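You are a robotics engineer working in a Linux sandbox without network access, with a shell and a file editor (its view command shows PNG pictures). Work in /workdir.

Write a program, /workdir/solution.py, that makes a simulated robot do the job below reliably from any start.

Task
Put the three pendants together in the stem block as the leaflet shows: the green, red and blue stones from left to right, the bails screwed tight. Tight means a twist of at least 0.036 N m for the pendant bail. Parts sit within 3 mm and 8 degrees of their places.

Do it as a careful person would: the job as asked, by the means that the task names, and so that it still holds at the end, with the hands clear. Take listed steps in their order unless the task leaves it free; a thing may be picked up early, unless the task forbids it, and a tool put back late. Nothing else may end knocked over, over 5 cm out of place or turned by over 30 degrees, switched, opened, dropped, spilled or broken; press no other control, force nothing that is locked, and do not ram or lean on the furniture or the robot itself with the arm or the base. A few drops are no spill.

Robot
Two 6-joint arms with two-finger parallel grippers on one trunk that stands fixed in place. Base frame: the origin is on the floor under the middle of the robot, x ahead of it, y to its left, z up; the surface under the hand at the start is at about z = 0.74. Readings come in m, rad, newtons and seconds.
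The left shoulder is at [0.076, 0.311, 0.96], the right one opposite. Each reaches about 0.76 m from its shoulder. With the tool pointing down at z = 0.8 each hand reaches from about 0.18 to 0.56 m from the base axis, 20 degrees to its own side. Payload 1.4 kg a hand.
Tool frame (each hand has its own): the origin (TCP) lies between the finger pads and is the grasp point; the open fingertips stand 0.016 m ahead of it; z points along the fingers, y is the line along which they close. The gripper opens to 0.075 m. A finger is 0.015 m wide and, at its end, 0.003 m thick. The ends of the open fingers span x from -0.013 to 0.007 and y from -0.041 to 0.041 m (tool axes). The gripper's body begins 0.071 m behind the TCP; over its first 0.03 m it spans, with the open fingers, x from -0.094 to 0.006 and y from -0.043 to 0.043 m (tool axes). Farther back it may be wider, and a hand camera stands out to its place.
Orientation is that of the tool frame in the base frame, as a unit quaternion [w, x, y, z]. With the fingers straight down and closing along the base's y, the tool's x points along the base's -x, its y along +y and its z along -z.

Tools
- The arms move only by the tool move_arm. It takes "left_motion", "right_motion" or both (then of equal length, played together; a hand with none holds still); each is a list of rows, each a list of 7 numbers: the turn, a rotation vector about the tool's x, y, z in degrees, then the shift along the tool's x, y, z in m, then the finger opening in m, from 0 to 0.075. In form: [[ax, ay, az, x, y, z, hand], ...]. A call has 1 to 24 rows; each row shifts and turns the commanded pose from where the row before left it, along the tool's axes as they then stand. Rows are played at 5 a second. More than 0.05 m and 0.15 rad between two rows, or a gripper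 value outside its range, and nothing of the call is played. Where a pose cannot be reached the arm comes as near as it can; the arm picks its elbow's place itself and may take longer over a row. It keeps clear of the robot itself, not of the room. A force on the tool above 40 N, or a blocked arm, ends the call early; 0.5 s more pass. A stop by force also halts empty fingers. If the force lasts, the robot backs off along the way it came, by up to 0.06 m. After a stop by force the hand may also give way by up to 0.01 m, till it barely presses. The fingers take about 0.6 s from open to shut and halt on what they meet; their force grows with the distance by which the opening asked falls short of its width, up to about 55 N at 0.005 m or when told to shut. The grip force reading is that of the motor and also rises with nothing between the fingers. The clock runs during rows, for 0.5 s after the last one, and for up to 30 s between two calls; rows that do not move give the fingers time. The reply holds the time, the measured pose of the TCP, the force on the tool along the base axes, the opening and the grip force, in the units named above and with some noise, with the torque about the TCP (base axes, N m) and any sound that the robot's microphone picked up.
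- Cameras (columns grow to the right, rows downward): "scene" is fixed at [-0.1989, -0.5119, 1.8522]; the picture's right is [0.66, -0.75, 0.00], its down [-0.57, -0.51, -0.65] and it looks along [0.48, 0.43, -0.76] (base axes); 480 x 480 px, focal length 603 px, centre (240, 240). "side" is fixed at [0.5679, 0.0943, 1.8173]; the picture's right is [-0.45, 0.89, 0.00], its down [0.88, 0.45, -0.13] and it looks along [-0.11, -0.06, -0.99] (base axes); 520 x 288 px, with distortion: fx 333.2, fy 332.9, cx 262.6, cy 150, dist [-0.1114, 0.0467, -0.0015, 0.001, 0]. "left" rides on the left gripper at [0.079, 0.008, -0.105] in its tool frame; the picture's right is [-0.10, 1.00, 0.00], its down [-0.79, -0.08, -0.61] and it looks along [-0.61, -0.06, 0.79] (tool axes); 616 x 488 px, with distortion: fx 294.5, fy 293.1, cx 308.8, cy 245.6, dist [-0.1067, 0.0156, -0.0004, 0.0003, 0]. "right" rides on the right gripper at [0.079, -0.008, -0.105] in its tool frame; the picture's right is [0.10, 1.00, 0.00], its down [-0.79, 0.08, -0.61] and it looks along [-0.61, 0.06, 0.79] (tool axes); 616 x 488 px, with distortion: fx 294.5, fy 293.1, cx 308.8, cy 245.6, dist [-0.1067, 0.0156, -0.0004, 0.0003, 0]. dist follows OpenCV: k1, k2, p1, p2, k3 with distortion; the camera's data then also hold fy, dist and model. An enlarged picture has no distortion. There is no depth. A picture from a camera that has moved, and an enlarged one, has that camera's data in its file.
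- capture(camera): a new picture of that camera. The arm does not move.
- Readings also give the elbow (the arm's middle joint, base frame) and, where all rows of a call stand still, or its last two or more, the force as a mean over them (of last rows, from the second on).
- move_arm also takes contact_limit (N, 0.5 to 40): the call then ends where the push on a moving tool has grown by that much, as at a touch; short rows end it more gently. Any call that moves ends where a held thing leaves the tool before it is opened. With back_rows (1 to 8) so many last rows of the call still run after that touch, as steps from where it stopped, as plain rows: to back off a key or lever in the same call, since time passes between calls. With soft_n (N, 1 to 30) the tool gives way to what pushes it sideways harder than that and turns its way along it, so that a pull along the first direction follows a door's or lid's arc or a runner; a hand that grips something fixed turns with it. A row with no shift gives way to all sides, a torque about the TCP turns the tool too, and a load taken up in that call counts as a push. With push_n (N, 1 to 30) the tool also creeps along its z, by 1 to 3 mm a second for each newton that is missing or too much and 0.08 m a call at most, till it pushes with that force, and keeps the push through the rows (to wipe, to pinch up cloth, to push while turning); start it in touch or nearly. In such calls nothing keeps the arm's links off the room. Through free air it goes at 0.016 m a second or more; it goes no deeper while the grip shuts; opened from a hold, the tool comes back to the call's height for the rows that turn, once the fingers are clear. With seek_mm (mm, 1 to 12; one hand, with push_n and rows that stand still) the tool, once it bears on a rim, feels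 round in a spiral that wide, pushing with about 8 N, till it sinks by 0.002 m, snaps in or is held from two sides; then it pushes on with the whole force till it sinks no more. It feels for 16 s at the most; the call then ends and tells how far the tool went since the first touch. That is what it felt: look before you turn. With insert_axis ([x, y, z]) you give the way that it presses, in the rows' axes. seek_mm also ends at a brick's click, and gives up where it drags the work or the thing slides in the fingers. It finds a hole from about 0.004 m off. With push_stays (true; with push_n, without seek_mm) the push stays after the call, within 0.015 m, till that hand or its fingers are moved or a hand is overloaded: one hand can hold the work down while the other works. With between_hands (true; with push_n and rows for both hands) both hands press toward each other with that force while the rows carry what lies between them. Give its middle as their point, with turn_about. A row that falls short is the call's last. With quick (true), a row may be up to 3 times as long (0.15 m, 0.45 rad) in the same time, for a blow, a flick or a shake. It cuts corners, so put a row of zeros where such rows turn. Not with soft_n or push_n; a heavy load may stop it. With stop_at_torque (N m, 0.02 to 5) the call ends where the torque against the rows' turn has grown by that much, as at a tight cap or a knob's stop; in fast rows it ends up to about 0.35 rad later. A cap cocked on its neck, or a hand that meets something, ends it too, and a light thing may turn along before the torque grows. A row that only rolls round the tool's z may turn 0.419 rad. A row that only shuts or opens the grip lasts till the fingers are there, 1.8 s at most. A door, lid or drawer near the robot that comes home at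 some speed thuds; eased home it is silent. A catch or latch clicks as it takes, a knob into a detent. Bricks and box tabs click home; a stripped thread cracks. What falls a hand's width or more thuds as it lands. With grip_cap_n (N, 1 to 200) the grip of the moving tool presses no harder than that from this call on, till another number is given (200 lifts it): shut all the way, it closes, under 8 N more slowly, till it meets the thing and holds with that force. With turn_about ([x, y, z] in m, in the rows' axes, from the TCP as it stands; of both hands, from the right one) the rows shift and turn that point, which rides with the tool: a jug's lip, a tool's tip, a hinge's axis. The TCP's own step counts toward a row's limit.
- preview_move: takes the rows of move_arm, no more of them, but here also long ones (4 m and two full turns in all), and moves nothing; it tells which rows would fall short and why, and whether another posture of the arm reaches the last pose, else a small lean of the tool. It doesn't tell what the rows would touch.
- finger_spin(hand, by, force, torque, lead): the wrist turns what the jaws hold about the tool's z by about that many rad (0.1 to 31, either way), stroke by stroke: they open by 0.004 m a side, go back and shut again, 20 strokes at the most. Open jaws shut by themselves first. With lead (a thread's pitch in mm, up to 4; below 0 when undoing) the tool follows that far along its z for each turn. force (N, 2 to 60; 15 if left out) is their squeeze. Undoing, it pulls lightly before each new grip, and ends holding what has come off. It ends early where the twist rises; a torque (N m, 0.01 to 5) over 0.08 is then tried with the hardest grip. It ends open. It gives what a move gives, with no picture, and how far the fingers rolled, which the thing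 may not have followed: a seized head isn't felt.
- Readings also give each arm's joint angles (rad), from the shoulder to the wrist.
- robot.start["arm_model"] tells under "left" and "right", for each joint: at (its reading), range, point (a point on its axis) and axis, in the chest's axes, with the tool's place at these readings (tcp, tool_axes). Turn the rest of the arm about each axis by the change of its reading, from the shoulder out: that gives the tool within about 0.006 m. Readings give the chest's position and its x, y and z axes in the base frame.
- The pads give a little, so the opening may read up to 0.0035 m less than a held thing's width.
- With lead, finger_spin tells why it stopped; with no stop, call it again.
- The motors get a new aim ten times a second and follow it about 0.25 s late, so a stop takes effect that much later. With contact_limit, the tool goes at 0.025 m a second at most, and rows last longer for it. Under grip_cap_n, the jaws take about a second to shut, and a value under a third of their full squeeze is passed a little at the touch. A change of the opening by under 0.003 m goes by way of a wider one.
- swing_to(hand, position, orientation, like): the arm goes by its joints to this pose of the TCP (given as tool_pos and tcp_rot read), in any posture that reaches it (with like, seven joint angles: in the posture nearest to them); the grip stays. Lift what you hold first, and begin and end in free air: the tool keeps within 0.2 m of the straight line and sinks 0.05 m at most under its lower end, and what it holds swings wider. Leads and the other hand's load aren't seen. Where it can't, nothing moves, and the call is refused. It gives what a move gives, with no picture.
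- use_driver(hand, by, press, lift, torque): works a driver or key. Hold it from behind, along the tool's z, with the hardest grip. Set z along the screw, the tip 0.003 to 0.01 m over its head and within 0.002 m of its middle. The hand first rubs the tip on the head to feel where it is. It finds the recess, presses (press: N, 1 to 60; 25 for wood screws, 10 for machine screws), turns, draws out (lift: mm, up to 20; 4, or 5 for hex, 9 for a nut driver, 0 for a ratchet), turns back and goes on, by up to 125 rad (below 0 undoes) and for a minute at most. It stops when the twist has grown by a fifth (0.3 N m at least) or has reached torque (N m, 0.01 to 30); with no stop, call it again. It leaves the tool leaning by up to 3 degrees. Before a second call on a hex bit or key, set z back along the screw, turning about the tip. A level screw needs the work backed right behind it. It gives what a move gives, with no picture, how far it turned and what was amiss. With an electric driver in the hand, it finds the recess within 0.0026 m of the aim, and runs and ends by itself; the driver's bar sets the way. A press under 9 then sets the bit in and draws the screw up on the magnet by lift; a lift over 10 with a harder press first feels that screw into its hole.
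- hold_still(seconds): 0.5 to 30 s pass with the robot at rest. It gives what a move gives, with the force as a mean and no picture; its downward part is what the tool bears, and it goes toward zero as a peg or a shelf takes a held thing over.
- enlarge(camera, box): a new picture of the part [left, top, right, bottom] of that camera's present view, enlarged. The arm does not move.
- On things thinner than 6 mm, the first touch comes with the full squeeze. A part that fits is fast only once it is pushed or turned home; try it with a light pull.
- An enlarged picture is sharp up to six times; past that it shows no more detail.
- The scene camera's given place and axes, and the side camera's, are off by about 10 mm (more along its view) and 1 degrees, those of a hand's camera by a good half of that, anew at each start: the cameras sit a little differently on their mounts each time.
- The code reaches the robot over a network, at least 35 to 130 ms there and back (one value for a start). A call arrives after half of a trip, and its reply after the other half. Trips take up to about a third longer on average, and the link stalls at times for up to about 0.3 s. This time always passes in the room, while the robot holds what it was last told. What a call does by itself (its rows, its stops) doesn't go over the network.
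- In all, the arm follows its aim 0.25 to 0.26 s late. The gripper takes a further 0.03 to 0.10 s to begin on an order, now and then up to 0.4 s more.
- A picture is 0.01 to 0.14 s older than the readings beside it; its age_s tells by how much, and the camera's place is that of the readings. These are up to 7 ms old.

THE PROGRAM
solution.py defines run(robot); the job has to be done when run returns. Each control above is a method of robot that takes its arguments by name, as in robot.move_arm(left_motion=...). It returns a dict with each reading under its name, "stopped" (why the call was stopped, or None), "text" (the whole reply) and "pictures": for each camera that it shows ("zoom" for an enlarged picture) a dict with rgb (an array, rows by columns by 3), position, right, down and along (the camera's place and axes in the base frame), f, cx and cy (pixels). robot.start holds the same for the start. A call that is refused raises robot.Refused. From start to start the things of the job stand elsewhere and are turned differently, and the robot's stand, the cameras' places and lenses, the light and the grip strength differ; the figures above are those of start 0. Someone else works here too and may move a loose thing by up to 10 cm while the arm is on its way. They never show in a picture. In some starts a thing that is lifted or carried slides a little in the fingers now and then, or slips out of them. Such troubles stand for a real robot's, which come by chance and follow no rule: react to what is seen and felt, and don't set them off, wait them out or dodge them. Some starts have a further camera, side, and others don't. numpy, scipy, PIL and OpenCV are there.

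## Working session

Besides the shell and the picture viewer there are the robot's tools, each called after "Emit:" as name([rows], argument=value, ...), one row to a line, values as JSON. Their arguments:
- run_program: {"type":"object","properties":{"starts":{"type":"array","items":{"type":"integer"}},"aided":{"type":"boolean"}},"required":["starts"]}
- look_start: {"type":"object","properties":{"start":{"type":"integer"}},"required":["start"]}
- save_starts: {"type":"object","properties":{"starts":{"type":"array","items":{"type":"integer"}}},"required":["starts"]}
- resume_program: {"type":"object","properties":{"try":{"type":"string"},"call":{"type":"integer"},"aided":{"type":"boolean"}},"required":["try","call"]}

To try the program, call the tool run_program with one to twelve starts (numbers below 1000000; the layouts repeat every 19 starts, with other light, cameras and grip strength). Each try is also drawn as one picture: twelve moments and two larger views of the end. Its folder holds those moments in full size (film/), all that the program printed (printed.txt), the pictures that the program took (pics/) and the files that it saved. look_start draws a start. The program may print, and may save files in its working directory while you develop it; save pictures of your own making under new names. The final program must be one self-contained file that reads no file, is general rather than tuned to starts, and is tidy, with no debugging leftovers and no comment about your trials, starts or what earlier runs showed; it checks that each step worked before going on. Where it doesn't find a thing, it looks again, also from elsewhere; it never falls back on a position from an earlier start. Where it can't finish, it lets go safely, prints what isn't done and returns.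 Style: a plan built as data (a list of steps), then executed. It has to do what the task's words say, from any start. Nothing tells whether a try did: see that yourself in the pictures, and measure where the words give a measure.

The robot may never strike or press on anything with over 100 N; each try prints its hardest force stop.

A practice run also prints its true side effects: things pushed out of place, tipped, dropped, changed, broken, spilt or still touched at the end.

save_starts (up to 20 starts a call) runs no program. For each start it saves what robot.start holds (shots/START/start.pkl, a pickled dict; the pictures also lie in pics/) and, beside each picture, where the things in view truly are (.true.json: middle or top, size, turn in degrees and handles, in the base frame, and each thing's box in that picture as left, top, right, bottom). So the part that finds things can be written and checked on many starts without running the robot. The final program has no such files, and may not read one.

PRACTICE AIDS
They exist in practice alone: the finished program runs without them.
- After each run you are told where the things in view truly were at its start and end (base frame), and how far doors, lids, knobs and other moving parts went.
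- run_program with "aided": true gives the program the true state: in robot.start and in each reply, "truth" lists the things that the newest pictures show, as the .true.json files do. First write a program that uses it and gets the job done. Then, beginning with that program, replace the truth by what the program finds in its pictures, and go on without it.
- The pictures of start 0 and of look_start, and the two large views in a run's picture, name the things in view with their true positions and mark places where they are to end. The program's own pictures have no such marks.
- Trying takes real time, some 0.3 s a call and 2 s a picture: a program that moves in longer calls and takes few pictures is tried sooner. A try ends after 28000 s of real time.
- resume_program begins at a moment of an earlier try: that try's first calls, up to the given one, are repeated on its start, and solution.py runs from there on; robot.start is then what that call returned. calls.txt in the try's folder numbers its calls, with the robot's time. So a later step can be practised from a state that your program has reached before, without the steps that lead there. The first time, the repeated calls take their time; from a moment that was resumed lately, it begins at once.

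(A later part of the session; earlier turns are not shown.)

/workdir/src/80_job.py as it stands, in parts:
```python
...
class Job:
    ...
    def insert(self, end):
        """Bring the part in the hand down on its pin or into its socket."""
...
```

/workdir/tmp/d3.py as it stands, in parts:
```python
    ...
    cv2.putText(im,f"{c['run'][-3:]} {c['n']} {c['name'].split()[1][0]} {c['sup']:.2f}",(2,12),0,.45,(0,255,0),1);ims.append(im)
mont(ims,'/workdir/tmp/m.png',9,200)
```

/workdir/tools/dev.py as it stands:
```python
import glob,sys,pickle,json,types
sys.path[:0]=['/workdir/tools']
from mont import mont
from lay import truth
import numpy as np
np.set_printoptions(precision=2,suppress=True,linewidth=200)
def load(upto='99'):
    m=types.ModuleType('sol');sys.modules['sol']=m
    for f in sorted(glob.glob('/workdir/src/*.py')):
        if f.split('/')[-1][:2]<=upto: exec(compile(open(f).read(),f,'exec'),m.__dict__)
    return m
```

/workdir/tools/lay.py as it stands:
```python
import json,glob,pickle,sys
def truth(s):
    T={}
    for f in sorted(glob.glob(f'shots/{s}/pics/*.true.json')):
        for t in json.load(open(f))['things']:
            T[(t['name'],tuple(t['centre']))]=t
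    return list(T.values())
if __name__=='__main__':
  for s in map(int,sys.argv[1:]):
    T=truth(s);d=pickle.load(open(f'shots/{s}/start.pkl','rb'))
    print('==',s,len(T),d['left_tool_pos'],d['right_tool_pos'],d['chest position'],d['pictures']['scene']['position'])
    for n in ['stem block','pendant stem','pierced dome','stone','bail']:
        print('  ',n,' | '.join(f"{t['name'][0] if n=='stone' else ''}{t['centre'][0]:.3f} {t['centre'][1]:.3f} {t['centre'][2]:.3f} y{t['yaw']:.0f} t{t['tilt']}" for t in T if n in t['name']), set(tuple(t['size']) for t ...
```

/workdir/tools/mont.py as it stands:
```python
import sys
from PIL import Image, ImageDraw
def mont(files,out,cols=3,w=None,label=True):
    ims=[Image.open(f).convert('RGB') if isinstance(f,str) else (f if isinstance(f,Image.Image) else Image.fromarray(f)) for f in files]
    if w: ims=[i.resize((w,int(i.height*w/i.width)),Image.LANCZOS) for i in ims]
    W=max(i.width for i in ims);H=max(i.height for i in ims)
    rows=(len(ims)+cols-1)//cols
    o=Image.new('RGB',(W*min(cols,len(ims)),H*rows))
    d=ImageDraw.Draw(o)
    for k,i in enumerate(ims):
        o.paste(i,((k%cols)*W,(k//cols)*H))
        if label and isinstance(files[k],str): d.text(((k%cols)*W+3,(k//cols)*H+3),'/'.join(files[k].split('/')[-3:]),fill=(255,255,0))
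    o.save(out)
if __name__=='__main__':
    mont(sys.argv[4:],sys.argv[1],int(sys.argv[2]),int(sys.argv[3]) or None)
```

Emit:
run_program(starts=[244,245,246,247,248,249,250,251,252,253,254,255])

```text
start 244: the program ran to its end; ended at 2027 s after 1173 calls; force stops 0; side effects: none; picture: runs/038_start244/film.png
truly, at the start (base frame, m): stem block middle [0.551, -0.028, 0.75], turned 37.0 degrees; pendant stem middle [0.601, 0.316, 0.774], turned -99.0 degrees; pierced dome middle [0.537, 0.326, 0.765], turned -99.0 degrees; green stone bead middle [0.379, 0.253, 0.746], turned -154.0 degrees; pierced dome middle [0.59, -0.25, 0.767], turned -94.0 degrees; pendant stem middle [0.59, 0.247, 0.774], turned -99.0 degrees; pierced dome middle [0.525, 0.257, 0.765], turned -99.0 degrees; red stone bead middle [0.389, 0.06, 0.746], turned 2.0 degrees; pierced dome middle [0.585, -0.32, 0.767], turned -94.0 degrees; pendant stem middle [0.578, 0.178, 0.774], turned -99.0 degrees; pierced dome middle [0.514, 0.188, 0.765], turned -99.0 degrees; blue stone bead middle [0.633, 0.064, 0.746], turned 1.0 degrees; pierced dome middle [0.581, -0.39, 0.767], turned -94.0 degrees; pendant bail middle [0.385, -0.235, 0.752], turned 123.0 degrees; pendant bail middle [0.513, -0.391, 0.761], turned 0.0 degrees; pendant bail middle [0.465, -0.459, 0.752], turned -60.0 degrees
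truly, at the end (base frame, m): stem block middle [0.308, -0.008, 0.75], turned -84.0 degrees; pendant stem middle [0.301, 0.062, 0.774], turned -178.0 degrees; pierced dome middle [0.301, 0.062, 0.779], turned -62.0 degrees; green stone bead middle [0.301, 0.063, 0.783], turned 148.0 degrees; pierced dome middle [0.301, 0.062, 0.788], turned -18.0 degrees; pendant stem middle [0.308, -0.007, 0.774], turned -177.0 degrees; pierced dome middle [0.308, -0.008, 0.779], turned -126.0 degrees; red stone bead middle [0.309, -0.007, 0.783], turned -4.0 degrees; pierced dome middle [0.308, -0.008, 0.788], turned -112.0 degrees; pendant stem middle [0.316, -0.077, 0.774], turned -177.0 degrees; pierced dome middle [0.316, -0.077, 0.779], turned -140.0 degrees; blue stone bead middle [0.316, -0.077, 0.783], turned -125.0 degrees; pierced dome middle [0.316, -0.077, 0.788], turned 69.0 degrees; pendant bail middle [0.301, 0.062, 0.805], turned -167.0 degrees; pendant bail middle [0.316, -0.077, 0.805], turned 17.0 degrees; pendant bail middle [0.308, -0.007, 0.805], turned -90.0 degrees

start 245: the program ran to its end; ended at 1853 s after 1102 calls; force stops 0; side effects: none; picture: runs/038_start245/film.png
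truly, at the start (base frame, m): stem block middle [0.483, -0.056, 0.75], turned 10.0 degrees; pendant stem middle [0.583, 0.354, 0.774], turned -90.0 degrees; pierced dome middle [0.518, 0.354, 0.765], turned -90.0 degrees; green stone bead middle [0.387, 0.392, 0.746], turned -65.0 degrees; pierced dome middle [0.567, -0.167, 0.767], turned -89.0 degrees; pendant stem middle [0.584, 0.284, 0.774], turned -90.0 degrees; pierced dome middle [0.519, 0.284, 0.765], turned -90.0 degrees; red stone bead middle [0.391, 0.041, 0.746], turned 136.0 degrees; pierced dome middle [0.569, -0.237, 0.767], turned -89.0 degrees; pendant stem middle [0.584, 0.214, 0.774], turned -90.0 degrees; pierced dome middle [0.519, 0.214, 0.765], turned -90.0 degrees; blue stone bead middle [0.541, 0.143, 0.746], turned 170.0 degrees; pierced dome middle [0.57, -0.307, 0.767], turned -89.0 degrees; pendant bail middle [0.383, -0.237, 0.752], turned 98.0 degrees; pendant bail middle [0.384, -0.271, 0.752], turned -157.0 degrees; pendant bail middle [0.543, -0.371, 0.752], turned -172.0 degrees
truly, at the end (base frame, m): stem block middle [0.318, -0.007, 0.75], turned -86.0 degrees; pendant stem middle [0.314, 0.063, 0.774], turned -176.0 degrees; pierced dome middle [0.314, 0.063, 0.779], turned 113.0 degrees; green stone bead middle [0.314, 0.063, 0.783], turned -137.0 degrees; pierced dome middle [0.314, 0.063, 0.788], turned -97.0 degrees; pendant stem middle [0.319, -0.007, 0.774], turned -178.0 degrees; pierced dome middle [0.318, -0.007, 0.779], turned -167.0 degrees; red stone bead middle [0.318, -0.006, 0.783], turned 117.0 degrees; pierced dome middle [0.319, -0.007, 0.788], turned -122.0 degrees; pendant stem middle [0.323, -0.077, 0.774], turned -179.0 degrees; pierced dome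 middle [0.323, -0.076, 0.779], turned -162.0 degrees; blue stone bead middle [0.323, -0.077, 0.783], turned 102.0 degrees; pierced dome middle [0.324, -0.077, 0.788], turned -163.0 degrees; pendant bail middle [0.314, 0.063, 0.805], turned 145.0 degrees; pendant bail middle [0.319, -0.007, 0.805], turned -139.0 degrees; pendant bail middle [0.323, -0.077, 0.805], turned -77.0 degrees

start 246: the program ran to its end; ended at 2085 s after 1213 calls; force stops 0; side effects: none; picture: runs/038_start246/film.png
truly, at the start (base frame, m): stem block middle [0.481, 0.005, 0.75], turned -6.0 degrees; pendant stem middle [0.613, 0.317, 0.774], turned -93.0 degrees; pierced dome middle [0.548, 0.321, 0.765], turned -93.0 degrees; green stone bead middle [0.65, -0.006, 0.746], turned -152.0 degrees; pierced dome middle [0.557, -0.157, 0.767], turned -87.0 degrees; pendant stem middle [0.608, 0.247, 0.774], turned -93.0 degrees; pierced dome middle [0.544, 0.251, 0.765], turned -93.0 degrees; red stone bead middle [0.524, 0.391, 0.746], turned -173.0 degrees; pierced dome middle [0.56, -0.227, 0.767], turned -87.0 degrees; pendant stem middle [0.604, 0.177, 0.774], turned -93.0 degrees; pierced dome middle [0.539, 0.181, 0.765], turned -93.0 degrees; blue stone bead middle [0.682, 0.308, 0.746], turned 96.0 degrees; pierced dome middle [0.564, -0.297, 0.767], turned -87.0 degrees; pendant bail middle [0.432, -0.189, 0.761], turned 166.0 degrees; pendant bail middle [0.451, -0.284, 0.761], turned 158.0 degrees; pendant bail middle [0.427, -0.338, 0.761], turned -23.0 degrees
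truly, at the end (base frame, m): stem block middle [0.317, 0.005, 0.75], turned -87.0 degrees; pendant stem middle [0.314, 0.075, 0.774], turned -179.0 degrees; pierced dome middle [0.315, 0.075, 0.779], turned -33.0 degrees; pierced dome middle [0.314, 0.075, 0.788], turned 163.0 degrees; pendant stem middle [0.317, 0.005, 0.774], turned -180.0 degrees; pierced dome middle [0.317, 0.005, 0.779], turned -95.0 degrees; red stone bead middle [0.317, 0.005, 0.783], turned 166.0 degrees; pierced dome middle [0.317, 0.005, 0.788], turned -4.0 degrees; pendant stem middle [0.32, -0.065, 0.774], turned -180.0 degrees; pierced dome middle [0.32, -0.065, 0.779], turned -111.0 degrees; blue stone bead middle [0.32, -0.065, 0.783], turned -31.0 degrees; pierced dome middle [0.32, -0.065, 0.788], turned 54.0 degrees; pendant bail middle [0.314, 0.075, 0.805], turned -102.0 degrees; pendant bail middle [0.317, 0.005, 0.805], turned 15.0 degrees; pendant bail middle [0.32, -0.065, 0.805], turned -29.0 degrees; polishing cloth middle [0.536, 0.596, 0.757], its own corners [[0.471, 0.656, 0.752], [0.449, 0.583, 0.75], [0.599, 0.576, 0.741], [0.587, 0.693, 0.741]], 25% lying open

start 247: the program ran to its end; ended at 2091 s after 1177 calls; force stops 0; side effects: none; picture: runs/038_start247/film.png
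truly, at the start (base frame, m): stem block middle [0.436, 0.025, 0.75], turned 36.0 degrees; pendant stem middle [0.584, 0.328, 0.774], turned -82.0 degrees; pierced dome middle [0.519, 0.319, 0.765], turned -82.0 degrees; green stone bead middle [0.45, 0.3, 0.755], turned 54.0 degrees; pierced dome middle [0.577, -0.156, 0.767], turned -92.0 degrees; pendant stem middle [0.594, 0.259, 0.774], turned -82.0 degrees; pierced dome middle [0.529, 0.25, 0.765], turned -82.0 degrees; red stone bead middle [0.436, 0.22, 0.755], turned 158.0 degrees; pierced dome middle [0.575, -0.226, 0.767], turned -92.0 degrees; pendant stem middle [0.603, 0.189, 0.774], turned -82.0 degrees; pierced dome middle [0.539, 0.18, 0.765], turned -82.0 degrees; blue stone bead middle [0.577, 0.213, 0.755], turned 0.0 degrees; pierced dome middle [0.572, -0.296, 0.767], turned -92.0 degrees; pendant bail middle [0.473, -0.242, 0.761], turned 63.0 degrees; pendant bail middle [0.409, -0.268, 0.746], turned 90.0 degrees; pendant bail middle [0.472, -0.389, 0.752], turned 55.0 degrees
truly, at the end (base frame, m): stem block middle [0.32, 0.005, 0.75], turned -84.0 degrees; pendant stem middle [0.313, 0.074, 0.774], turned 93.0 degrees; pierced dome middle [0.313, 0.075, 0.779], turned 136.0 degrees; green stone bead middle [0.312, 0.075, 0.783], turned -45.0 degrees; pierced dome middle [0.312, 0.075, 0.788], turned -29.0 degrees; pendant stem middle [0.32, 0.005, 0.774], turned -177.0 degrees; pierced dome middle [0.321, 0.005, 0.779], turned -166.0 degrees; red stone bead middle [0.32, 0.005, 0.783], turned 132.0 degrees; pierced dome middle [0.32, 0.005, 0.788], turned -2.0 degrees; pendant stem middle [0.328, -0.065, 0.774], turned 2.0 degrees; pierced dome middle [0.328, -0.065, 0.779],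 turned -155.0 degrees; blue stone bead middle [0.328, -0.065, 0.783], turned 17.0 degrees; pierced dome middle [0.328, -0.065, 0.788], turned 174.0 degrees; pendant bail middle [0.32, 0.005, 0.805], turned -77.0 degrees; pendant bail middle [0.313, 0.074, 0.805], turned -22.0 degrees; pendant bail middle [0.328, -0.065, 0.805], turned 97.0 degrees

start 248: the program ran to its end; ended at 2097 s after 1161 calls; force stops 0; side effects: none; picture: runs/038_start248/film.png
truly, at the start (base frame, m): stem block middle [0.535, 0.01, 0.75], turned -118.0 degrees; pendant stem middle [0.595, 0.34, 0.774], turned -90.0 degrees; pierced dome middle [0.53, 0.34, 0.765], turned -90.0 degrees; green stone bead middle [0.591, 0.152, 0.746], turned 122.0 degrees; pierced dome middle [0.554, -0.198, 0.767], turned -98.0 degrees; pendant stem middle [0.595, 0.27, 0.774], turned -90.0 degrees; pierced dome middle [0.53, 0.27, 0.765], turned -90.0 degrees; red stone bead middle [0.481, 0.4, 0.746], turned 105.0 degrees; pierced dome middle [0.544, -0.267, 0.767], turned -98.0 degrees; pendant stem middle [0.595, 0.2, 0.774], turned -90.0 degrees; pierced dome middle [0.53, 0.2, 0.765], turned -90.0 degrees; blue stone bead middle [0.555, 0.388, 0.746], turned -13.0 degrees; pierced dome middle [0.534, -0.336, 0.767], turned -98.0 degrees; pendant bail middle [0.506, -0.204, 0.761], turned 8.0 degrees; pendant bail middle [0.452, -0.214, 0.761], turned 30.0 degrees; pendant bail middle [0.499, -0.287, 0.761], turned -120.0 degrees
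truly, at the end (base frame, m): stem block middle [0.313, 0.005, 0.75], turned -96.0 degrees; pendant stem middle [0.321, 0.075, 0.774], turned -98.0 degrees; pierced dome middle [0.321, 0.074, 0.779], turned -42.0 degrees; pierced dome middle [0.321, 0.074, 0.788], turned -87.0 degrees; pendant stem middle [0.314, 0.005, 0.774], turned -99.0 degrees; pierced dome middle [0.314, 0.005, 0.779], turned 165.0 degrees; red stone bead middle [0.313, 0.005, 0.783], turned -5.0 degrees; pierced dome middle [0.314, 0.005, 0.788], turned -105.0 degrees; pendant stem middle [0.306, -0.065, 0.774], turned 174.0 degrees; pierced dome middle [0.307, -0.065, 0.779], turned -157.0 degrees; blue stone bead middle [0.307, -0.065, 0.783], turned -157.0 degrees; pierced dome middle [0.307, -0.065, 0.788], turned -142.0 degrees; pendant bail middle [0.321, 0.075, 0.805], turned -33.0 degrees; pendant bail middle [0.344, -0.058, 0.752], turned 35.0 degrees; pendant bail middle [0.306, -0.065, 0.808], turned -161.0 degrees; dome board middle [0.504, -0.261, 0.756], turned -98.0 degrees
Stopped, since the middle bail is not on its stem. Not done: tighten the middle bail; tighten the right bail; check the pendant with the left bail; check the pendant with the middle bail; check the pendant with the right bail; take the hands away

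start 249: the program ran to its end; ended at 2051 s after 1139 calls; force stops 0; side effects: none; picture: runs/038_start249/film.png
truly, at the start (base frame, m): stem block middle [0.493, 0.011, 0.75], turned -84.0 degrees; pendant stem middle [0.595, 0.34, 0.774], turned -90.0 degrees; pierced dome middle [0.53, 0.34, 0.765], turned -90.0 degrees; green stone bead middle [0.619, 0.135, 0.746], turned 34.0 degrees; pierced dome middle [0.563, -0.178, 0.767], turned -88.0 degrees; pendant stem middle [0.595, 0.27, 0.774], turned -90.0 degrees; pierced dome middle [0.53, 0.27, 0.765], turned -90.0 degrees; red stone bead middle [0.429, 0.094, 0.746], turned 46.0 degrees; pierced dome middle [0.565, -0.248, 0.767], turned -88.0 degrees; pendant stem middle [0.595, 0.2, 0.774], turned -90.0 degrees; pierced dome middle [0.53, 0.2, 0.765], turned -90.0 degrees; blue stone bead middle [0.416, 0.228, 0.746], turned -115.0 degrees; pierced dome middle [0.567, -0.318, 0.767], turned -88.0 degrees; pendant bail middle [0.444, -0.119, 0.746], turned 0.0 degrees; pendant bail middle [0.373, -0.208, 0.752], turned 165.0 degrees; pendant bail middle [0.377, -0.28, 0.752], turned 37.0 degrees
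truly, at the end (base frame, m): stem block middle [0.313, -0.019, 0.75], turned -92.0 degrees; pendant stem middle [0.316, 0.051, 0.774], turned 179.0 degrees; pierced dome middle [0.316, 0.051, 0.779], turned -71.0 degrees; pierced dome middle [0.316, 0.051, 0.788], turned 124.0 degrees; pendant stem middle [0.313, -0.019, 0.774], turned 175.0 degrees; pierced dome middle [0.314, -0.019, 0.779], turned -121.0 degrees; red stone bead middle [0.314, -0.018, 0.783], turned 26.0 degrees; pierced dome middle [0.314, -0.019, 0.788], turned 179.0 degrees; pendant stem middle [0.311, -0.089, 0.774], turned 175.0 degrees; pierced dome middle [0.311, -0.089, 0.779], turned -132.0 degrees; blue stone bead middle [0.311, -0.089, 0.783], turned 78.0 degrees; pierced dome middle [0.311, -0.089, 0.788], turned 53.0 degrees; pendant bail middle [0.316, 0.051, 0.805], turned -44.0 degrees; pendant bail middle [0.313, -0.019, 0.805], turned 108.0 degrees; pendant bail middle [0.311, -0.089, 0.805], turned -5.0 degrees; dome board middle [0.525, -0.249, 0.756], turned -88.0 degrees

start 250: the program ran to its end; ended at 2487 s after 1371 calls; force stops 0; side effects: none; picture: runs/038_start250/film.png
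truly, at the start (base frame, m): stem block middle [0.541, 0.055, 0.75], turned 23.0 degrees; pendant stem middle [0.609, 0.447, 0.774], turned -96.0 degrees; pierced dome middle [0.544, 0.453, 0.765], turned -96.0 degrees; green stone bead middle [0.556, 0.194, 0.746], turned 18.0 degrees; pierced dome middle [0.59, -0.083, 0.767], turned -94.0 degrees; pendant stem middle [0.602, 0.377, 0.774], turned -96.0 degrees; pierced dome middle [0.537, 0.384, 0.765], turned -96.0 degrees; red stone bead middle [0.459, 0.167, 0.746], turned 110.0 degrees; pierced dome middle [0.585, -0.152, 0.767], turned -94.0 degrees; pendant stem middle [0.595, 0.308, 0.774], turned -96.0 degrees; pierced dome middle [0.53, 0.314, 0.765], turned -96.0 degrees; blue stone bead middle [0.428, 0.393, 0.746], turned -165.0 degrees; pierced dome middle [0.58, -0.222, 0.767], turned -94.0 degrees; pendant bail middle [0.369, -0.081, 0.752], turned 131.0 degrees; pendant bail middle [0.405, -0.213, 0.752], turned 161.0 degrees; pendant bail middle [0.42, -0.29, 0.752], turned -157.0 degrees
truly, at the end (base frame, m): stem block middle [0.286, -0.008, 0.75], turned -95.0 degrees; pendant stem middle [0.293, 0.062, 0.774], turned -98.0 degrees; pierced dome middle [0.294, 0.061, 0.779], turned -39.0 degrees; pierced dome middle [0.293, 0.062, 0.788], turned 73.0 degrees; pendant stem middle [0.287, -0.008, 0.774], turned -8.0 degrees; pierced dome middle [0.287, -0.008, 0.779], turned 48.0 degrees; red stone bead middle [0.287, -0.008, 0.783], turned -32.0 degrees; pierced dome middle [0.287, -0.008, 0.788], turned -132.0 degrees; pendant stem middle [0.281, -0.078, 0.774], turned 171.0 degrees; pierced dome middle [0.281, -0.078, 0.779], turned 178.0 degrees; blue stone bead middle [0.281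, -0.078, 0.783], turned -174.0 degrees; pierced dome middle [0.281, -0.077, 0.788], turned 162.0 degrees; pendant bail middle [0.293, 0.062, 0.805], turned -35.0 degrees; pendant bail middle [0.287, -0.008, 0.805], turned 141.0 degrees; pendant bail middle [0.281, -0.078, 0.805], turned -160.0 degrees; stone board middle [0.54, 0.385, 0.752], turned -96.0 degrees

start 251: the program ran to its end; ended at 1986 s after 1112 calls; force stops 0; side effects: none; picture: runs/038_start251/film.png
truly, at the start (base frame, m): stem block middle [0.506, -0.061, 0.75], turned -164.0 degrees; pendant stem middle [0.598, 0.346, 0.774], turned -104.0 degrees; pierced dome middle [0.535, 0.361, 0.765], turned -104.0 degrees; green stone bead middle [0.47, 0.075, 0.746], turned 57.0 degrees; pierced dome middle [0.571, -0.205, 0.767], turned -90.0 degrees; pendant stem middle [0.581, 0.278, 0.774], turned -104.0 degrees; pierced dome middle [0.518, 0.294, 0.765], turned -104.0 degrees; red stone bead middle [0.69, 0.307, 0.746], turned 120.0 degrees; pierced dome middle [0.571, -0.275, 0.767], turned -90.0 degrees; pendant stem middle [0.564, 0.21, 0.774], turned -104.0 degrees; pierced dome middle [0.501, 0.226, 0.765], turned -104.0 degrees; pierced dome middle [0.571, -0.345, 0.767], turned -90.0 degrees; pendant bail middle [0.411, -0.253, 0.746], turned 95.0 degrees; pendant bail middle [0.393, -0.249, 0.752], turned -62.0 degrees; pendant bail middle [0.399, -0.364, 0.752], turned 66.0 degrees; dome board middle [0.531, -0.275, 0.756], turned -90.0 degrees
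truly, at the end (base frame, m): stem block middle [0.309, -0.007, 0.75], turned -97.0 degrees; pendant stem middle [0.318, 0.062, 0.774], turned -9.0 degrees; pierced dome middle [0.318, 0.062, 0.779], turned -68.0 degrees; green stone bead middle [0.317, 0.062, 0.783], turned 122.0 degrees; pierced dome middle [0.318, 0.062, 0.788], turned 155.0 degrees; pendant stem middle [0.31, -0.008, 0.774], turned -99.0 degrees; pierced dome middle [0.31, -0.007, 0.779], turned -134.0 degrees; red stone bead middle [0.31, -0.008, 0.783], turned 17.0 degrees; pierced dome middle [0.31, -0.007, 0.788], turned 136.0 degrees; pendant stem middle [0.302, -0.077, 0.774], turned 170.0 degrees; pierced dome middle [0.302, -0.077, 0.779], turned -168.0 degrees; blue stone bead middle [0.302, -0.077, 0.783], turned -78.0 degrees; pierced dome middle [0.302, -0.077, 0.788], turned 42.0 degrees; pendant bail middle [0.31, -0.008, 0.805], turned -71.0 degrees; pendant bail middle [0.318, 0.062, 0.805], turned 3.0 degrees; pendant bail middle [0.302, -0.077, 0.805], turned 26.0 degrees

start 252: the program ran to its end; ended at 2106 s after 1161 calls; force stops 0; side effects: none; picture: runs/038_start252/film.png
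truly, at the start (base frame, m): stem block middle [0.539, 0.128, 0.75], turned 37.0 degrees; pendant stem middle [0.595, 0.44, 0.774], turned -90.0 degrees; pierced dome middle [0.53, 0.44, 0.765], turned -90.0 degrees; green stone bead middle [0.38, 0.134, 0.746], turned -34.0 degrees; pierced dome middle [0.573, -0.08, 0.767], turned -89.0 degrees; pendant stem middle [0.595, 0.37, 0.774], turned -90.0 degrees; pierced dome middle [0.53, 0.37, 0.765], turned -90.0 degrees; red stone bead middle [0.587, 0.263, 0.755], turned 172.0 degrees; pierced dome middle [0.575, -0.15, 0.767], turned -89.0 degrees; pendant stem middle [0.595, 0.3, 0.774], turned -90.0 degrees; pierced dome middle [0.53, 0.3, 0.765], turned -90.0 degrees; blue stone bead middle [0.482, 0.491, 0.746], turned -14.0 degrees; pierced dome middle [0.576, -0.22, 0.767], turned -89.0 degrees; pendant bail middle [0.498, -0.054, 0.761], turned -83.0 degrees; pendant bail middle [0.416, -0.209, 0.746], turned -10.0 degrees; stone board middle [0.53, 0.37, 0.752], turned -90.0 degrees
truly, at the end (base frame, m): stem block middle [0.308, 0.021, 0.75], turned -83.0 degrees; pendant stem middle [0.299, 0.09, 0.774], turned -82.0 degrees; pierced dome middle [0.299, 0.09, 0.779], turned -41.0 degrees; green stone bead middle [0.299, 0.09, 0.783], turned -58.0 degrees; pierced dome middle [0.299, 0.09, 0.788], turned 93.0 degrees; pendant stem middle [0.308, 0.021, 0.774], turned -175.0 degrees; pierced dome middle [0.308, 0.021, 0.779], turned -90.0 degrees; red stone bead middle [0.308, 0.021, 0.783], turned -150.0 degrees; pierced dome middle [0.308, 0.02, 0.788], turned -105.0 degrees; pendant stem middle [0.317, -0.049, 0.774], turned -173.0 degrees; pierced dome middle [0.318, -0.049, 0.779], turned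 -133.0 degrees; blue stone bead middle [0.318, -0.049, 0.783], turned 138.0 degrees; pierced dome middle [0.318, -0.049, 0.788], turned -133.0 degrees; pendant bail middle [0.299, 0.09, 0.805], turned 75.0 degrees; pendant bail middle [0.308, 0.021, 0.805], turned 74.0 degrees; pendant bail middle [0.317, -0.049, 0.805], turned 50.0 degrees

start 253: the program ran to its end; ended at 2003 s after 1160 calls; force stops 0; side effects: none; picture: runs/038_start253/film.png
truly, at the start (base frame, m): stem block middle [0.556, -0.008, 0.75], turned 119.0 degrees; pendant stem middle [0.602, 0.335, 0.774], turned -89.0 degrees; pierced dome middle [0.537, 0.334, 0.765], turned -89.0 degrees; green stone bead middle [0.395, 0.341, 0.746], turned 152.0 degrees; pierced dome middle [0.57, -0.18, 0.767], turned -90.0 degrees; pendant stem middle [0.603, 0.265, 0.774], turned -89.0 degrees; pierced dome middle [0.538, 0.264, 0.765], turned -89.0 degrees; red stone bead middle [0.451, 0.009, 0.746], turned 162.0 degrees; pierced dome middle [0.57, -0.25, 0.767], turned -90.0 degrees; pendant stem middle [0.604, 0.195, 0.774], turned -89.0 degrees; pierced dome middle [0.539, 0.194, 0.765], turned -89.0 degrees; blue stone bead middle [0.452, 0.366, 0.755], turned 62.0 degrees; pierced dome middle [0.57, -0.32, 0.767], turned -90.0 degrees; pendant bail middle [0.422, -0.175, 0.752], turned 63.0 degrees; pendant bail middle [0.416, -0.278, 0.752], turned -34.0 degrees; pendant bail middle [0.567, -0.385, 0.752], turned 96.0 degrees
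truly, at the end (base frame, m): stem block middle [0.309, 0.017, 0.75], turned -91.0 degrees; pendant stem middle [0.311, 0.086, 0.774], turned -94.0 degrees; pierced dome middle [0.311, 0.086, 0.779], turned -55.0 degrees; green stone bead middle [0.312, 0.087, 0.783], turned 74.0 degrees; pierced dome middle [0.311, 0.086, 0.788], turned -85.0 degrees; pendant stem middle [0.309, 0.017, 0.774], turned 175.0 degrees; pierced dome middle [0.31, 0.016, 0.779], turned -94.0 degrees; red stone bead middle [0.309, 0.016, 0.783], turned -167.0 degrees; pierced dome middle [0.31, 0.017, 0.788], turned -111.0 degrees; pendant stem middle [0.308, -0.053, 0.774], turned 176.0 degrees; pierced dome middle [0.308, -0.054, 0.779], turned -117.0 degrees; blue stone bead middle [0.307, -0.054, 0.783], turned -43.0 degrees; pierced dome middle [0.308, -0.054, 0.788], turned -147.0 degrees; pendant bail middle [0.311, 0.086, 0.805], turned 124.0 degrees; pendant bail middle [0.309, 0.017, 0.805], turned -52.0 degrees; pendant bail middle [0.308, -0.053, 0.805], turned -58.0 degrees

start 254: the program ran to its end; ended at 2176 s after 1221 calls; force stops 0; side effects: none; picture: runs/038_start254/film.png
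truly, at the start (base frame, m): stem block middle [0.434, 0.024, 0.75], turned 23.0 degrees; pendant stem middle [0.612, 0.356, 0.774], turned -95.0 degrees; pierced dome middle [0.548, 0.361, 0.765], turned -95.0 degrees; green stone bead middle [0.473, -0.056, 0.746], turned 101.0 degrees; pierced dome middle [0.58, -0.179, 0.767], turned -87.0 degrees; pendant stem middle [0.607, 0.286, 0.774], turned -95.0 degrees; pierced dome middle [0.542, 0.292, 0.765], turned -95.0 degrees; red stone bead middle [0.543, -0.032, 0.746], turned 162.0 degrees; pierced dome middle [0.583, -0.249, 0.767], turned -87.0 degrees; pendant stem middle [0.601, 0.217, 0.774], turned -95.0 degrees; pierced dome middle [0.536, 0.222, 0.765], turned -95.0 degrees; blue stone bead middle [0.606, 0.126, 0.746], turned 110.0 degrees; pierced dome middle [0.586, -0.319, 0.767], turned -87.0 degrees; pendant bail middle [0.394, -0.219, 0.752], turned 116.0 degrees; pendant bail middle [0.516, -0.253, 0.761], turned -129.0 degrees; pendant bail middle [0.474, -0.287, 0.761], turned -52.0 degrees
truly, at the end (base frame, m): stem block middle [0.319, 0.021, 0.75], turned -82.0 degrees; pendant stem middle [0.31, 0.09, 0.774], turned -174.0 degrees; pierced dome middle [0.31, 0.09, 0.779], turned 103.0 degrees; green stone bead middle [0.31, 0.091, 0.783], turned 135.0 degrees; pierced dome middle [0.31, 0.09, 0.788], turned -32.0 degrees; pendant stem middle [0.319, 0.021, 0.774], turned -170.0 degrees; pierced dome middle [0.32, 0.021, 0.779], turned 153.0 degrees; pierced dome middle [0.32, 0.021, 0.788], turned 153.0 degrees; pendant stem middle [0.329, -0.049, 0.774], turned -175.0 degrees; pierced dome middle [0.329, -0.049, 0.779], turned -166.0 degrees; blue stone bead middle [0.329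, -0.049, 0.783], turned 22.0 degrees; pierced dome middle [0.329, -0.049, 0.788], turned 14.0 degrees; pendant bail middle [0.319, 0.021, 0.805], turned -29.0 degrees; pendant bail middle [0.31, 0.09, 0.805], turned 148.0 degrees; pendant bail middle [0.329, -0.049, 0.805], turned 35.0 degrees; stone board middle [0.542, 0.291, 0.752], turned -95.0 degrees

start 255: the program ran to its end; ended at 2173 s after 1259 calls; force stops 0; side effects: none; picture: runs/038_start255/film.png
truly, at the start (base frame, m): stem block middle [0.468, 0.01, 0.75], turned 179.0 degrees; pendant stem middle [0.595, 0.34, 0.774], turned -90.0 degrees; pierced dome middle [0.53, 0.34, 0.765], turned -90.0 degrees; green stone bead middle [0.689, 0.347, 0.746], turned -47.0 degrees; pierced dome middle [0.57, -0.18, 0.767], turned -90.0 degrees; pendant stem middle [0.595, 0.27, 0.774], turned -90.0 degrees; pierced dome middle [0.53, 0.27, 0.765], turned -90.0 degrees; red stone bead middle [0.435, 0.237, 0.755], turned 37.0 degrees; pierced dome middle [0.57, -0.25, 0.767], turned -90.0 degrees; pendant stem middle [0.595, 0.2, 0.774], turned -90.0 degrees; pierced dome middle [0.53, 0.2, 0.765], turned -90.0 degrees; blue stone bead middle [0.457, 0.397, 0.746], turned -119.0 degrees; pierced dome middle [0.57, -0.32, 0.767], turned -90.0 degrees; pendant bail middle [0.468, -0.119, 0.746], turned 14.0 degrees; pendant bail middle [0.418, -0.251, 0.752], turned -144.0 degrees; pendant bail middle [0.432, -0.334, 0.761], turned -146.0 degrees
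truly, at the end (base frame, m): stem block middle [0.305, 0.01, 0.75], turned -91.0 degrees; pendant stem middle [0.307, 0.08, 0.774], turned -92.0 degrees; pierced dome middle [0.307, 0.079, 0.779], turned 106.0 degrees; green stone bead middle [0.307, 0.079, 0.783], turned -135.0 degrees; pierced dome middle [0.307, 0.079, 0.788], turned -86.0 degrees; pierced dome middle [0.306, 0.01, 0.779], turned 6.0 degrees; red stone bead middle [0.305, 0.01, 0.783], turned -9.0 degrees; pierced dome middle [0.306, 0.01, 0.788], turned -100.0 degrees; pendant stem middle [0.304, -0.06, 0.774], turned 175.0 degrees; pierced dome middle [0.304, -0.06, 0.779], turned 47.0 degrees; blue stone bead middle [0.303, -0.06, 0.783], turned 168.0 degrees; pierced dome middle [0.304, -0.06, 0.788], turned 32.0 degrees; pendant bail middle [0.307, 0.08, 0.805], turned 8.0 degrees; pendant bail middle [0.306, 0.01, 0.805], turned 150.0 degrees; pendant bail middle [0.304, -0.06, 0.805], turned 139.0 degrees; dome board middle [0.53, -0.25, 0.756], turned -90.0 degrees
```

```bash
cd /workdir; ls runs/038_start248; ls runs/038_start248/pics | wc -l; ls runs/038_start248/pics | tail -3; sed -n '1,3p;700,706p' runs/038_start248/calls.txt | cut -c1-200; grep -ciE "stop|left the" runs/038_start248/calls.txt; grep -iE "stop|left the" runs/038_start248/calls.txt | head -12 | cut -c1-200
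```

```text
calls.txt
film
film.png
pics
printed.txt
solution.py
654
997_zoom.png
999_zoom.json
999_zoom.png
1 0.8 s swing_to
2 1.6 s move_arm
3 3.9 s move_arm
700 1194.5 s move_arm
701 1196.0 s move_arm
702 1198.4 s move_arm
703 1198.4 s enlarge
704 1207.2 s move_arm
705 1210.8 s move_arm
706 1210.8 s enlarge
0
```

View /workdir/runs/038_start248/film.png

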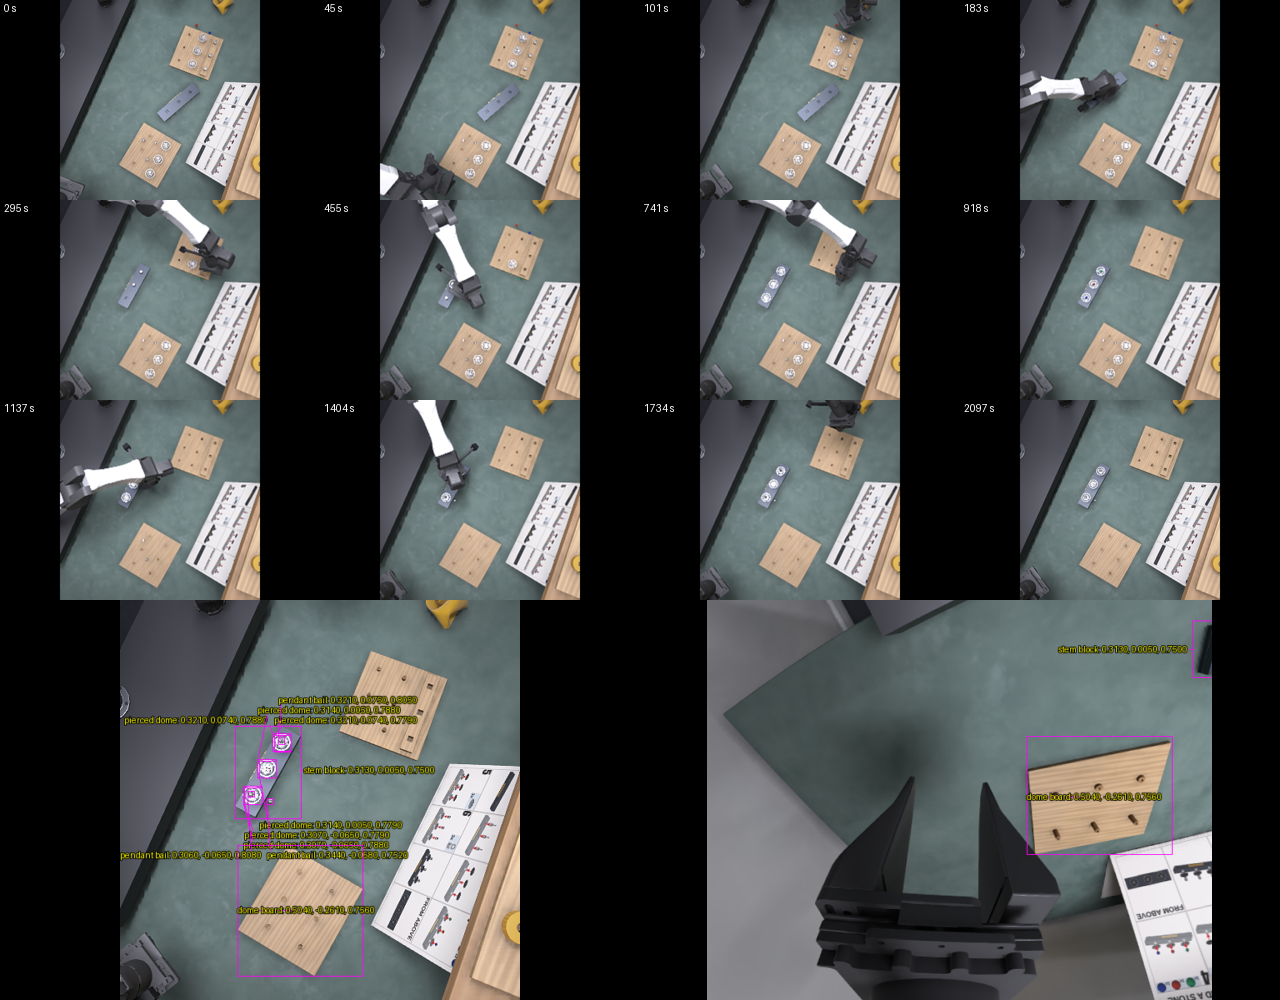

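```bash
cd /workdir && cat > tools/pv.py <<'E'
"""pv.py RUN from to [step] [w] [cols]"""
import sys,glob;sys.path.insert(0,'/workdir/tools')
from dev import mont
import numpy as np,cv2
from PIL import Image
run,a,b=sys.argv[1],int(sys.argv[2]),int(sys.argv[3]);st,w,cols=([int(x) for x in sys.argv[4:]]+[1,260,6][len(sys.argv)-4:])
F=sorted((int(f.split('/')[-1].split('_')[0]),f) for f in glob.glob(f'/workdir/runs/{run}/pics/*_zoom.png'))
ims=[]
for n,f in [x for x in F if a<=x[0]<=b][::st]:
    im=np.array(Image.open(f).convert('RGB'));cv2.putText(im,str(n),(5,50),0,1.6,(255,255,0),3);ims.append(im)
mont(ims,'/workdir/tmp/m.png',cols,w)
E
python tools/pv.py 038_start248 678 790 1 220 7; awk '$1>=675 && $1<=712 {printf "%s:%s%s ", $1, $2, substr($4,1,1)}' runs/038_start248/calls.txt
```

```text
675:1158.1m 676:1160.9m 677:1163.6m 678:1166.4m 679:1167.6m 680:1168.6m 681:1170.1m 682:1170.2e 683:1171.7m 684:1171.7e 685:1173.2m 686:1173.2e 687:1174.7m 688:1176.0m 689:1176.1e 690:1178.2m 691:1180.9m 692:1183.7m 693:1186.5m 694:1189.2m 695:1189.3e 696:1190.7m 697:1192.1m 698:1192.1e 699:1193.7m 700:1194.5m 701:1196.0m 702:1198.4m 703:1198.4e 704:1207.2m 705:1210.8m 706:1210.8e 707:1212.7m 708:1212.7e 709:1214.6m 710:1217.4m 711:1218.1m 712:1218.2e 
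```

View /workdir/tmp/m.png

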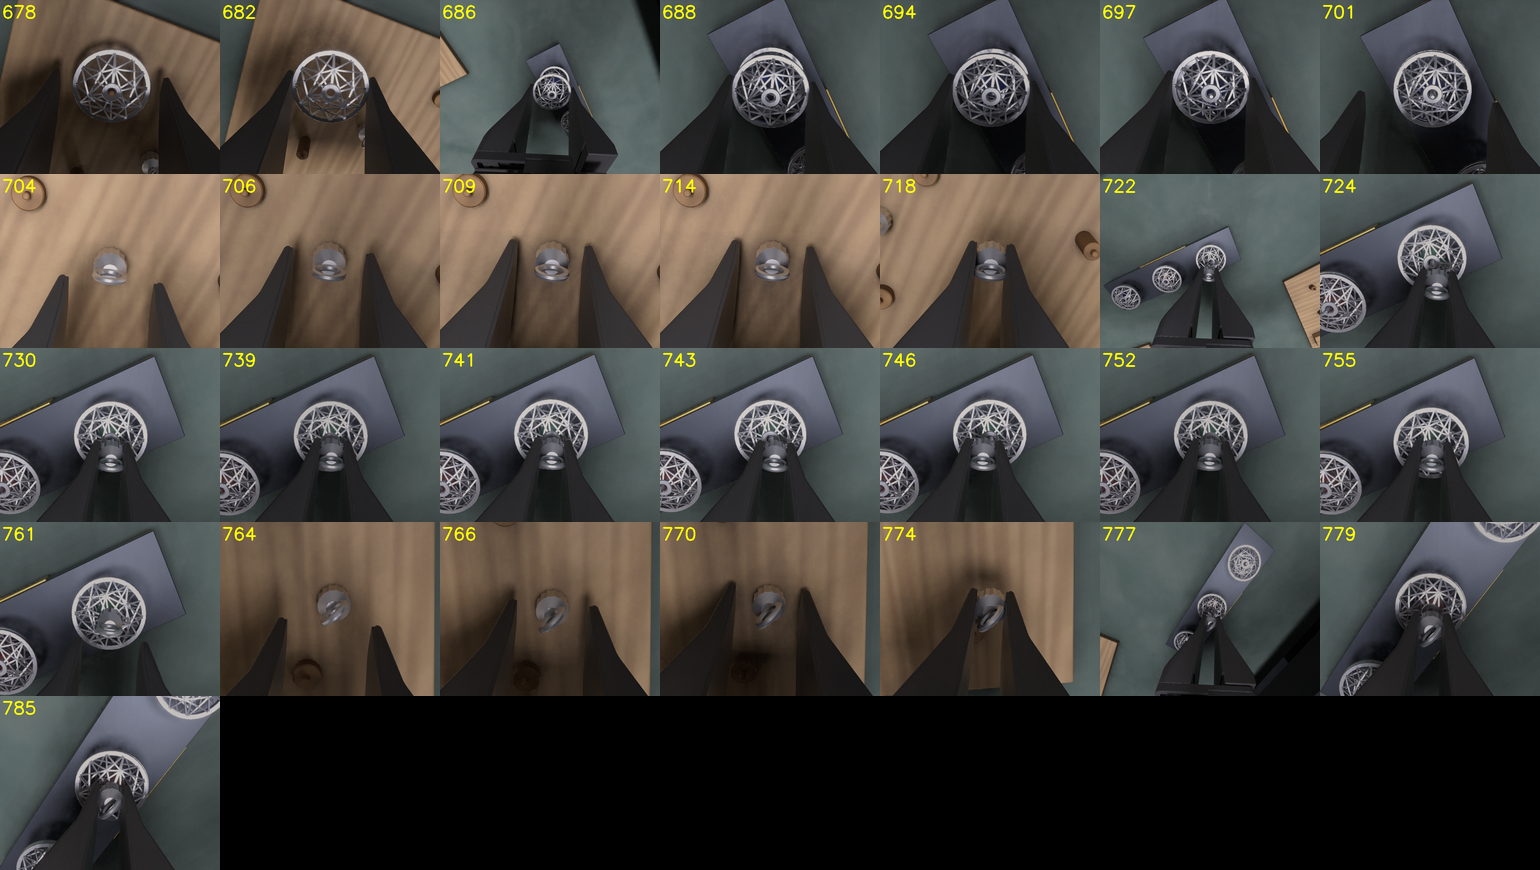

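```bash
cd /workdir && python tools/pv.py 038_start248 785 870 1 260 6; ls runs/038_start248/pics | grep zoom.png | sed 's/_zoom.png//' | sort -n | awk '{n++; if ($1==785) print n}' ; grep enlarge runs/038_start248/calls.txt | awk '{n++; if (n>=170 && n<=200) printf "%d:%s ", n, $1}'
```

```text
197
170:627 171:630 172:632 173:638 174:641 175:645 176:648 177:650 178:653 179:658 180:662 181:665 182:667 183:673 184:682 185:684 186:686 187:689 188:695 189:698 190:703 191:706 192:708 193:712 194:716 195:719 196:721 197:727 198:736 199:738 200:743 
```

View /workdir/tmp/m.png

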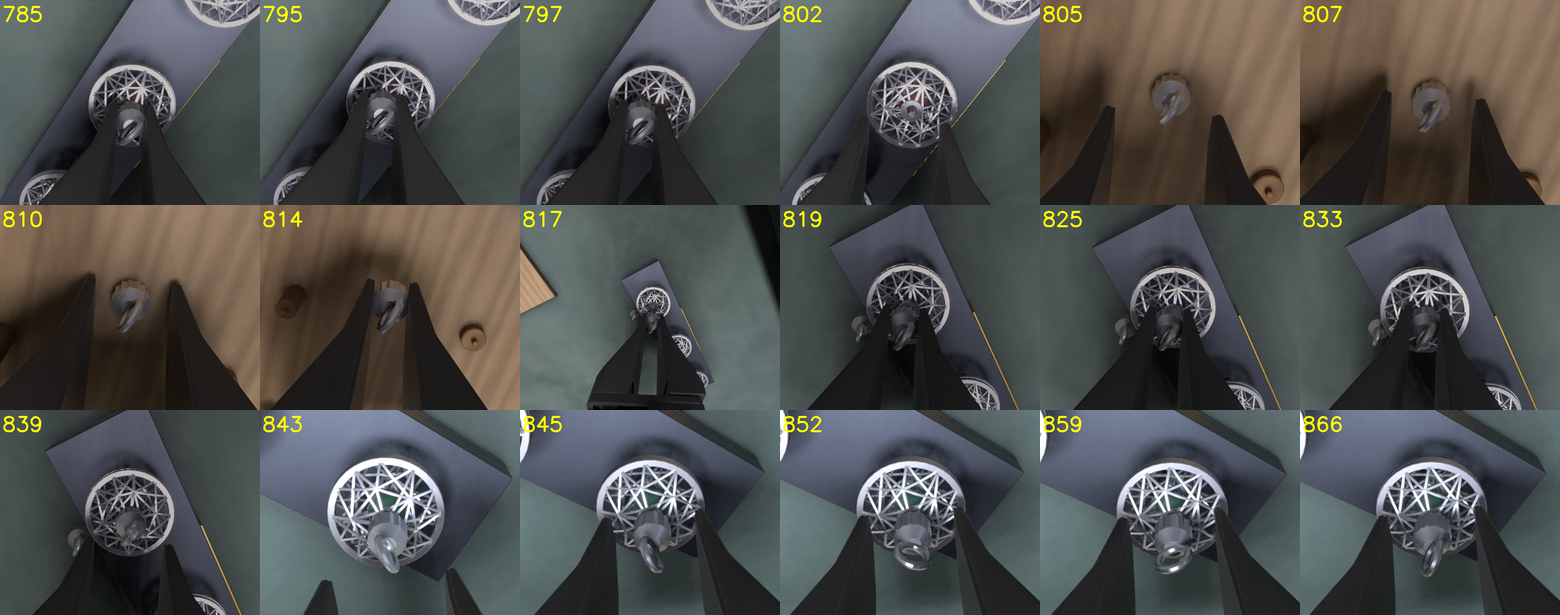

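```bash
cd /workdir && python - <<'E'
import json,sys,numpy as np,importlib.util
from PIL import Image
sp=importlib.util.spec_from_file_location('s','solution.py');m=importlib.util.module_from_spec(sp);sys.modules['s']=m;sp.loader.exec_module(m)
np.set_printoptions(precision=1,suppress=True)
for n in (779,785,795,797,802):
    j=json.load(open(f'runs/038_start248/pics/{n}_zoom.json'));print(n,np.array(j['position'])*1e3,np.round(j['along'],3).tolist(),j['f'],j['cx'],j['cy'])
E
awk '$1>=719 && $1<=744 {printf "%s:%s%s ", $1, $2, substr($4,1,1)}' runs/038_start248/calls.txt; python tools/pv.py 038_start248 785 802 1 616 2
```

```text
779 [335.4 -40.1 953.9] [-0.182, 0.343, -0.922] 868.6 352.6 332.0
785 [336.2 -38.  945.5] [-0.183, 0.331, -0.926] 863.0 352.3 327.0
795 [341.3 -38.7 945.8] [-0.178, 0.32, -0.93] 880.5 331.1 301.7
797 [339.7 -37.2 952.3] [-0.176, 0.326, -0.929] 892.9 329.7 324.7
802 [338.5 -42.1 983.9] [-0.169, 0.334, -0.927] 1082.4 345.4 384.6
719:1229.3e 720:1231.3m 721:1231.3e 722:1233.7m 723:1236.5m 724:1239.1m 725:1241.8m 726:1244.6m 727:1244.6e 728:1247.6m 729:1250.4m 730:1253.1m 731:1255.9m 732:1258.7m 733:1259.8m 734:1260.8m 735:1262.3m 736:1262.4e 737:1263.8m 738:1263.8e 739:1265.7m 740:1266.4m 741:1267.6m 742:1269.9m 743:1270.0e 744:1277.6m 
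```

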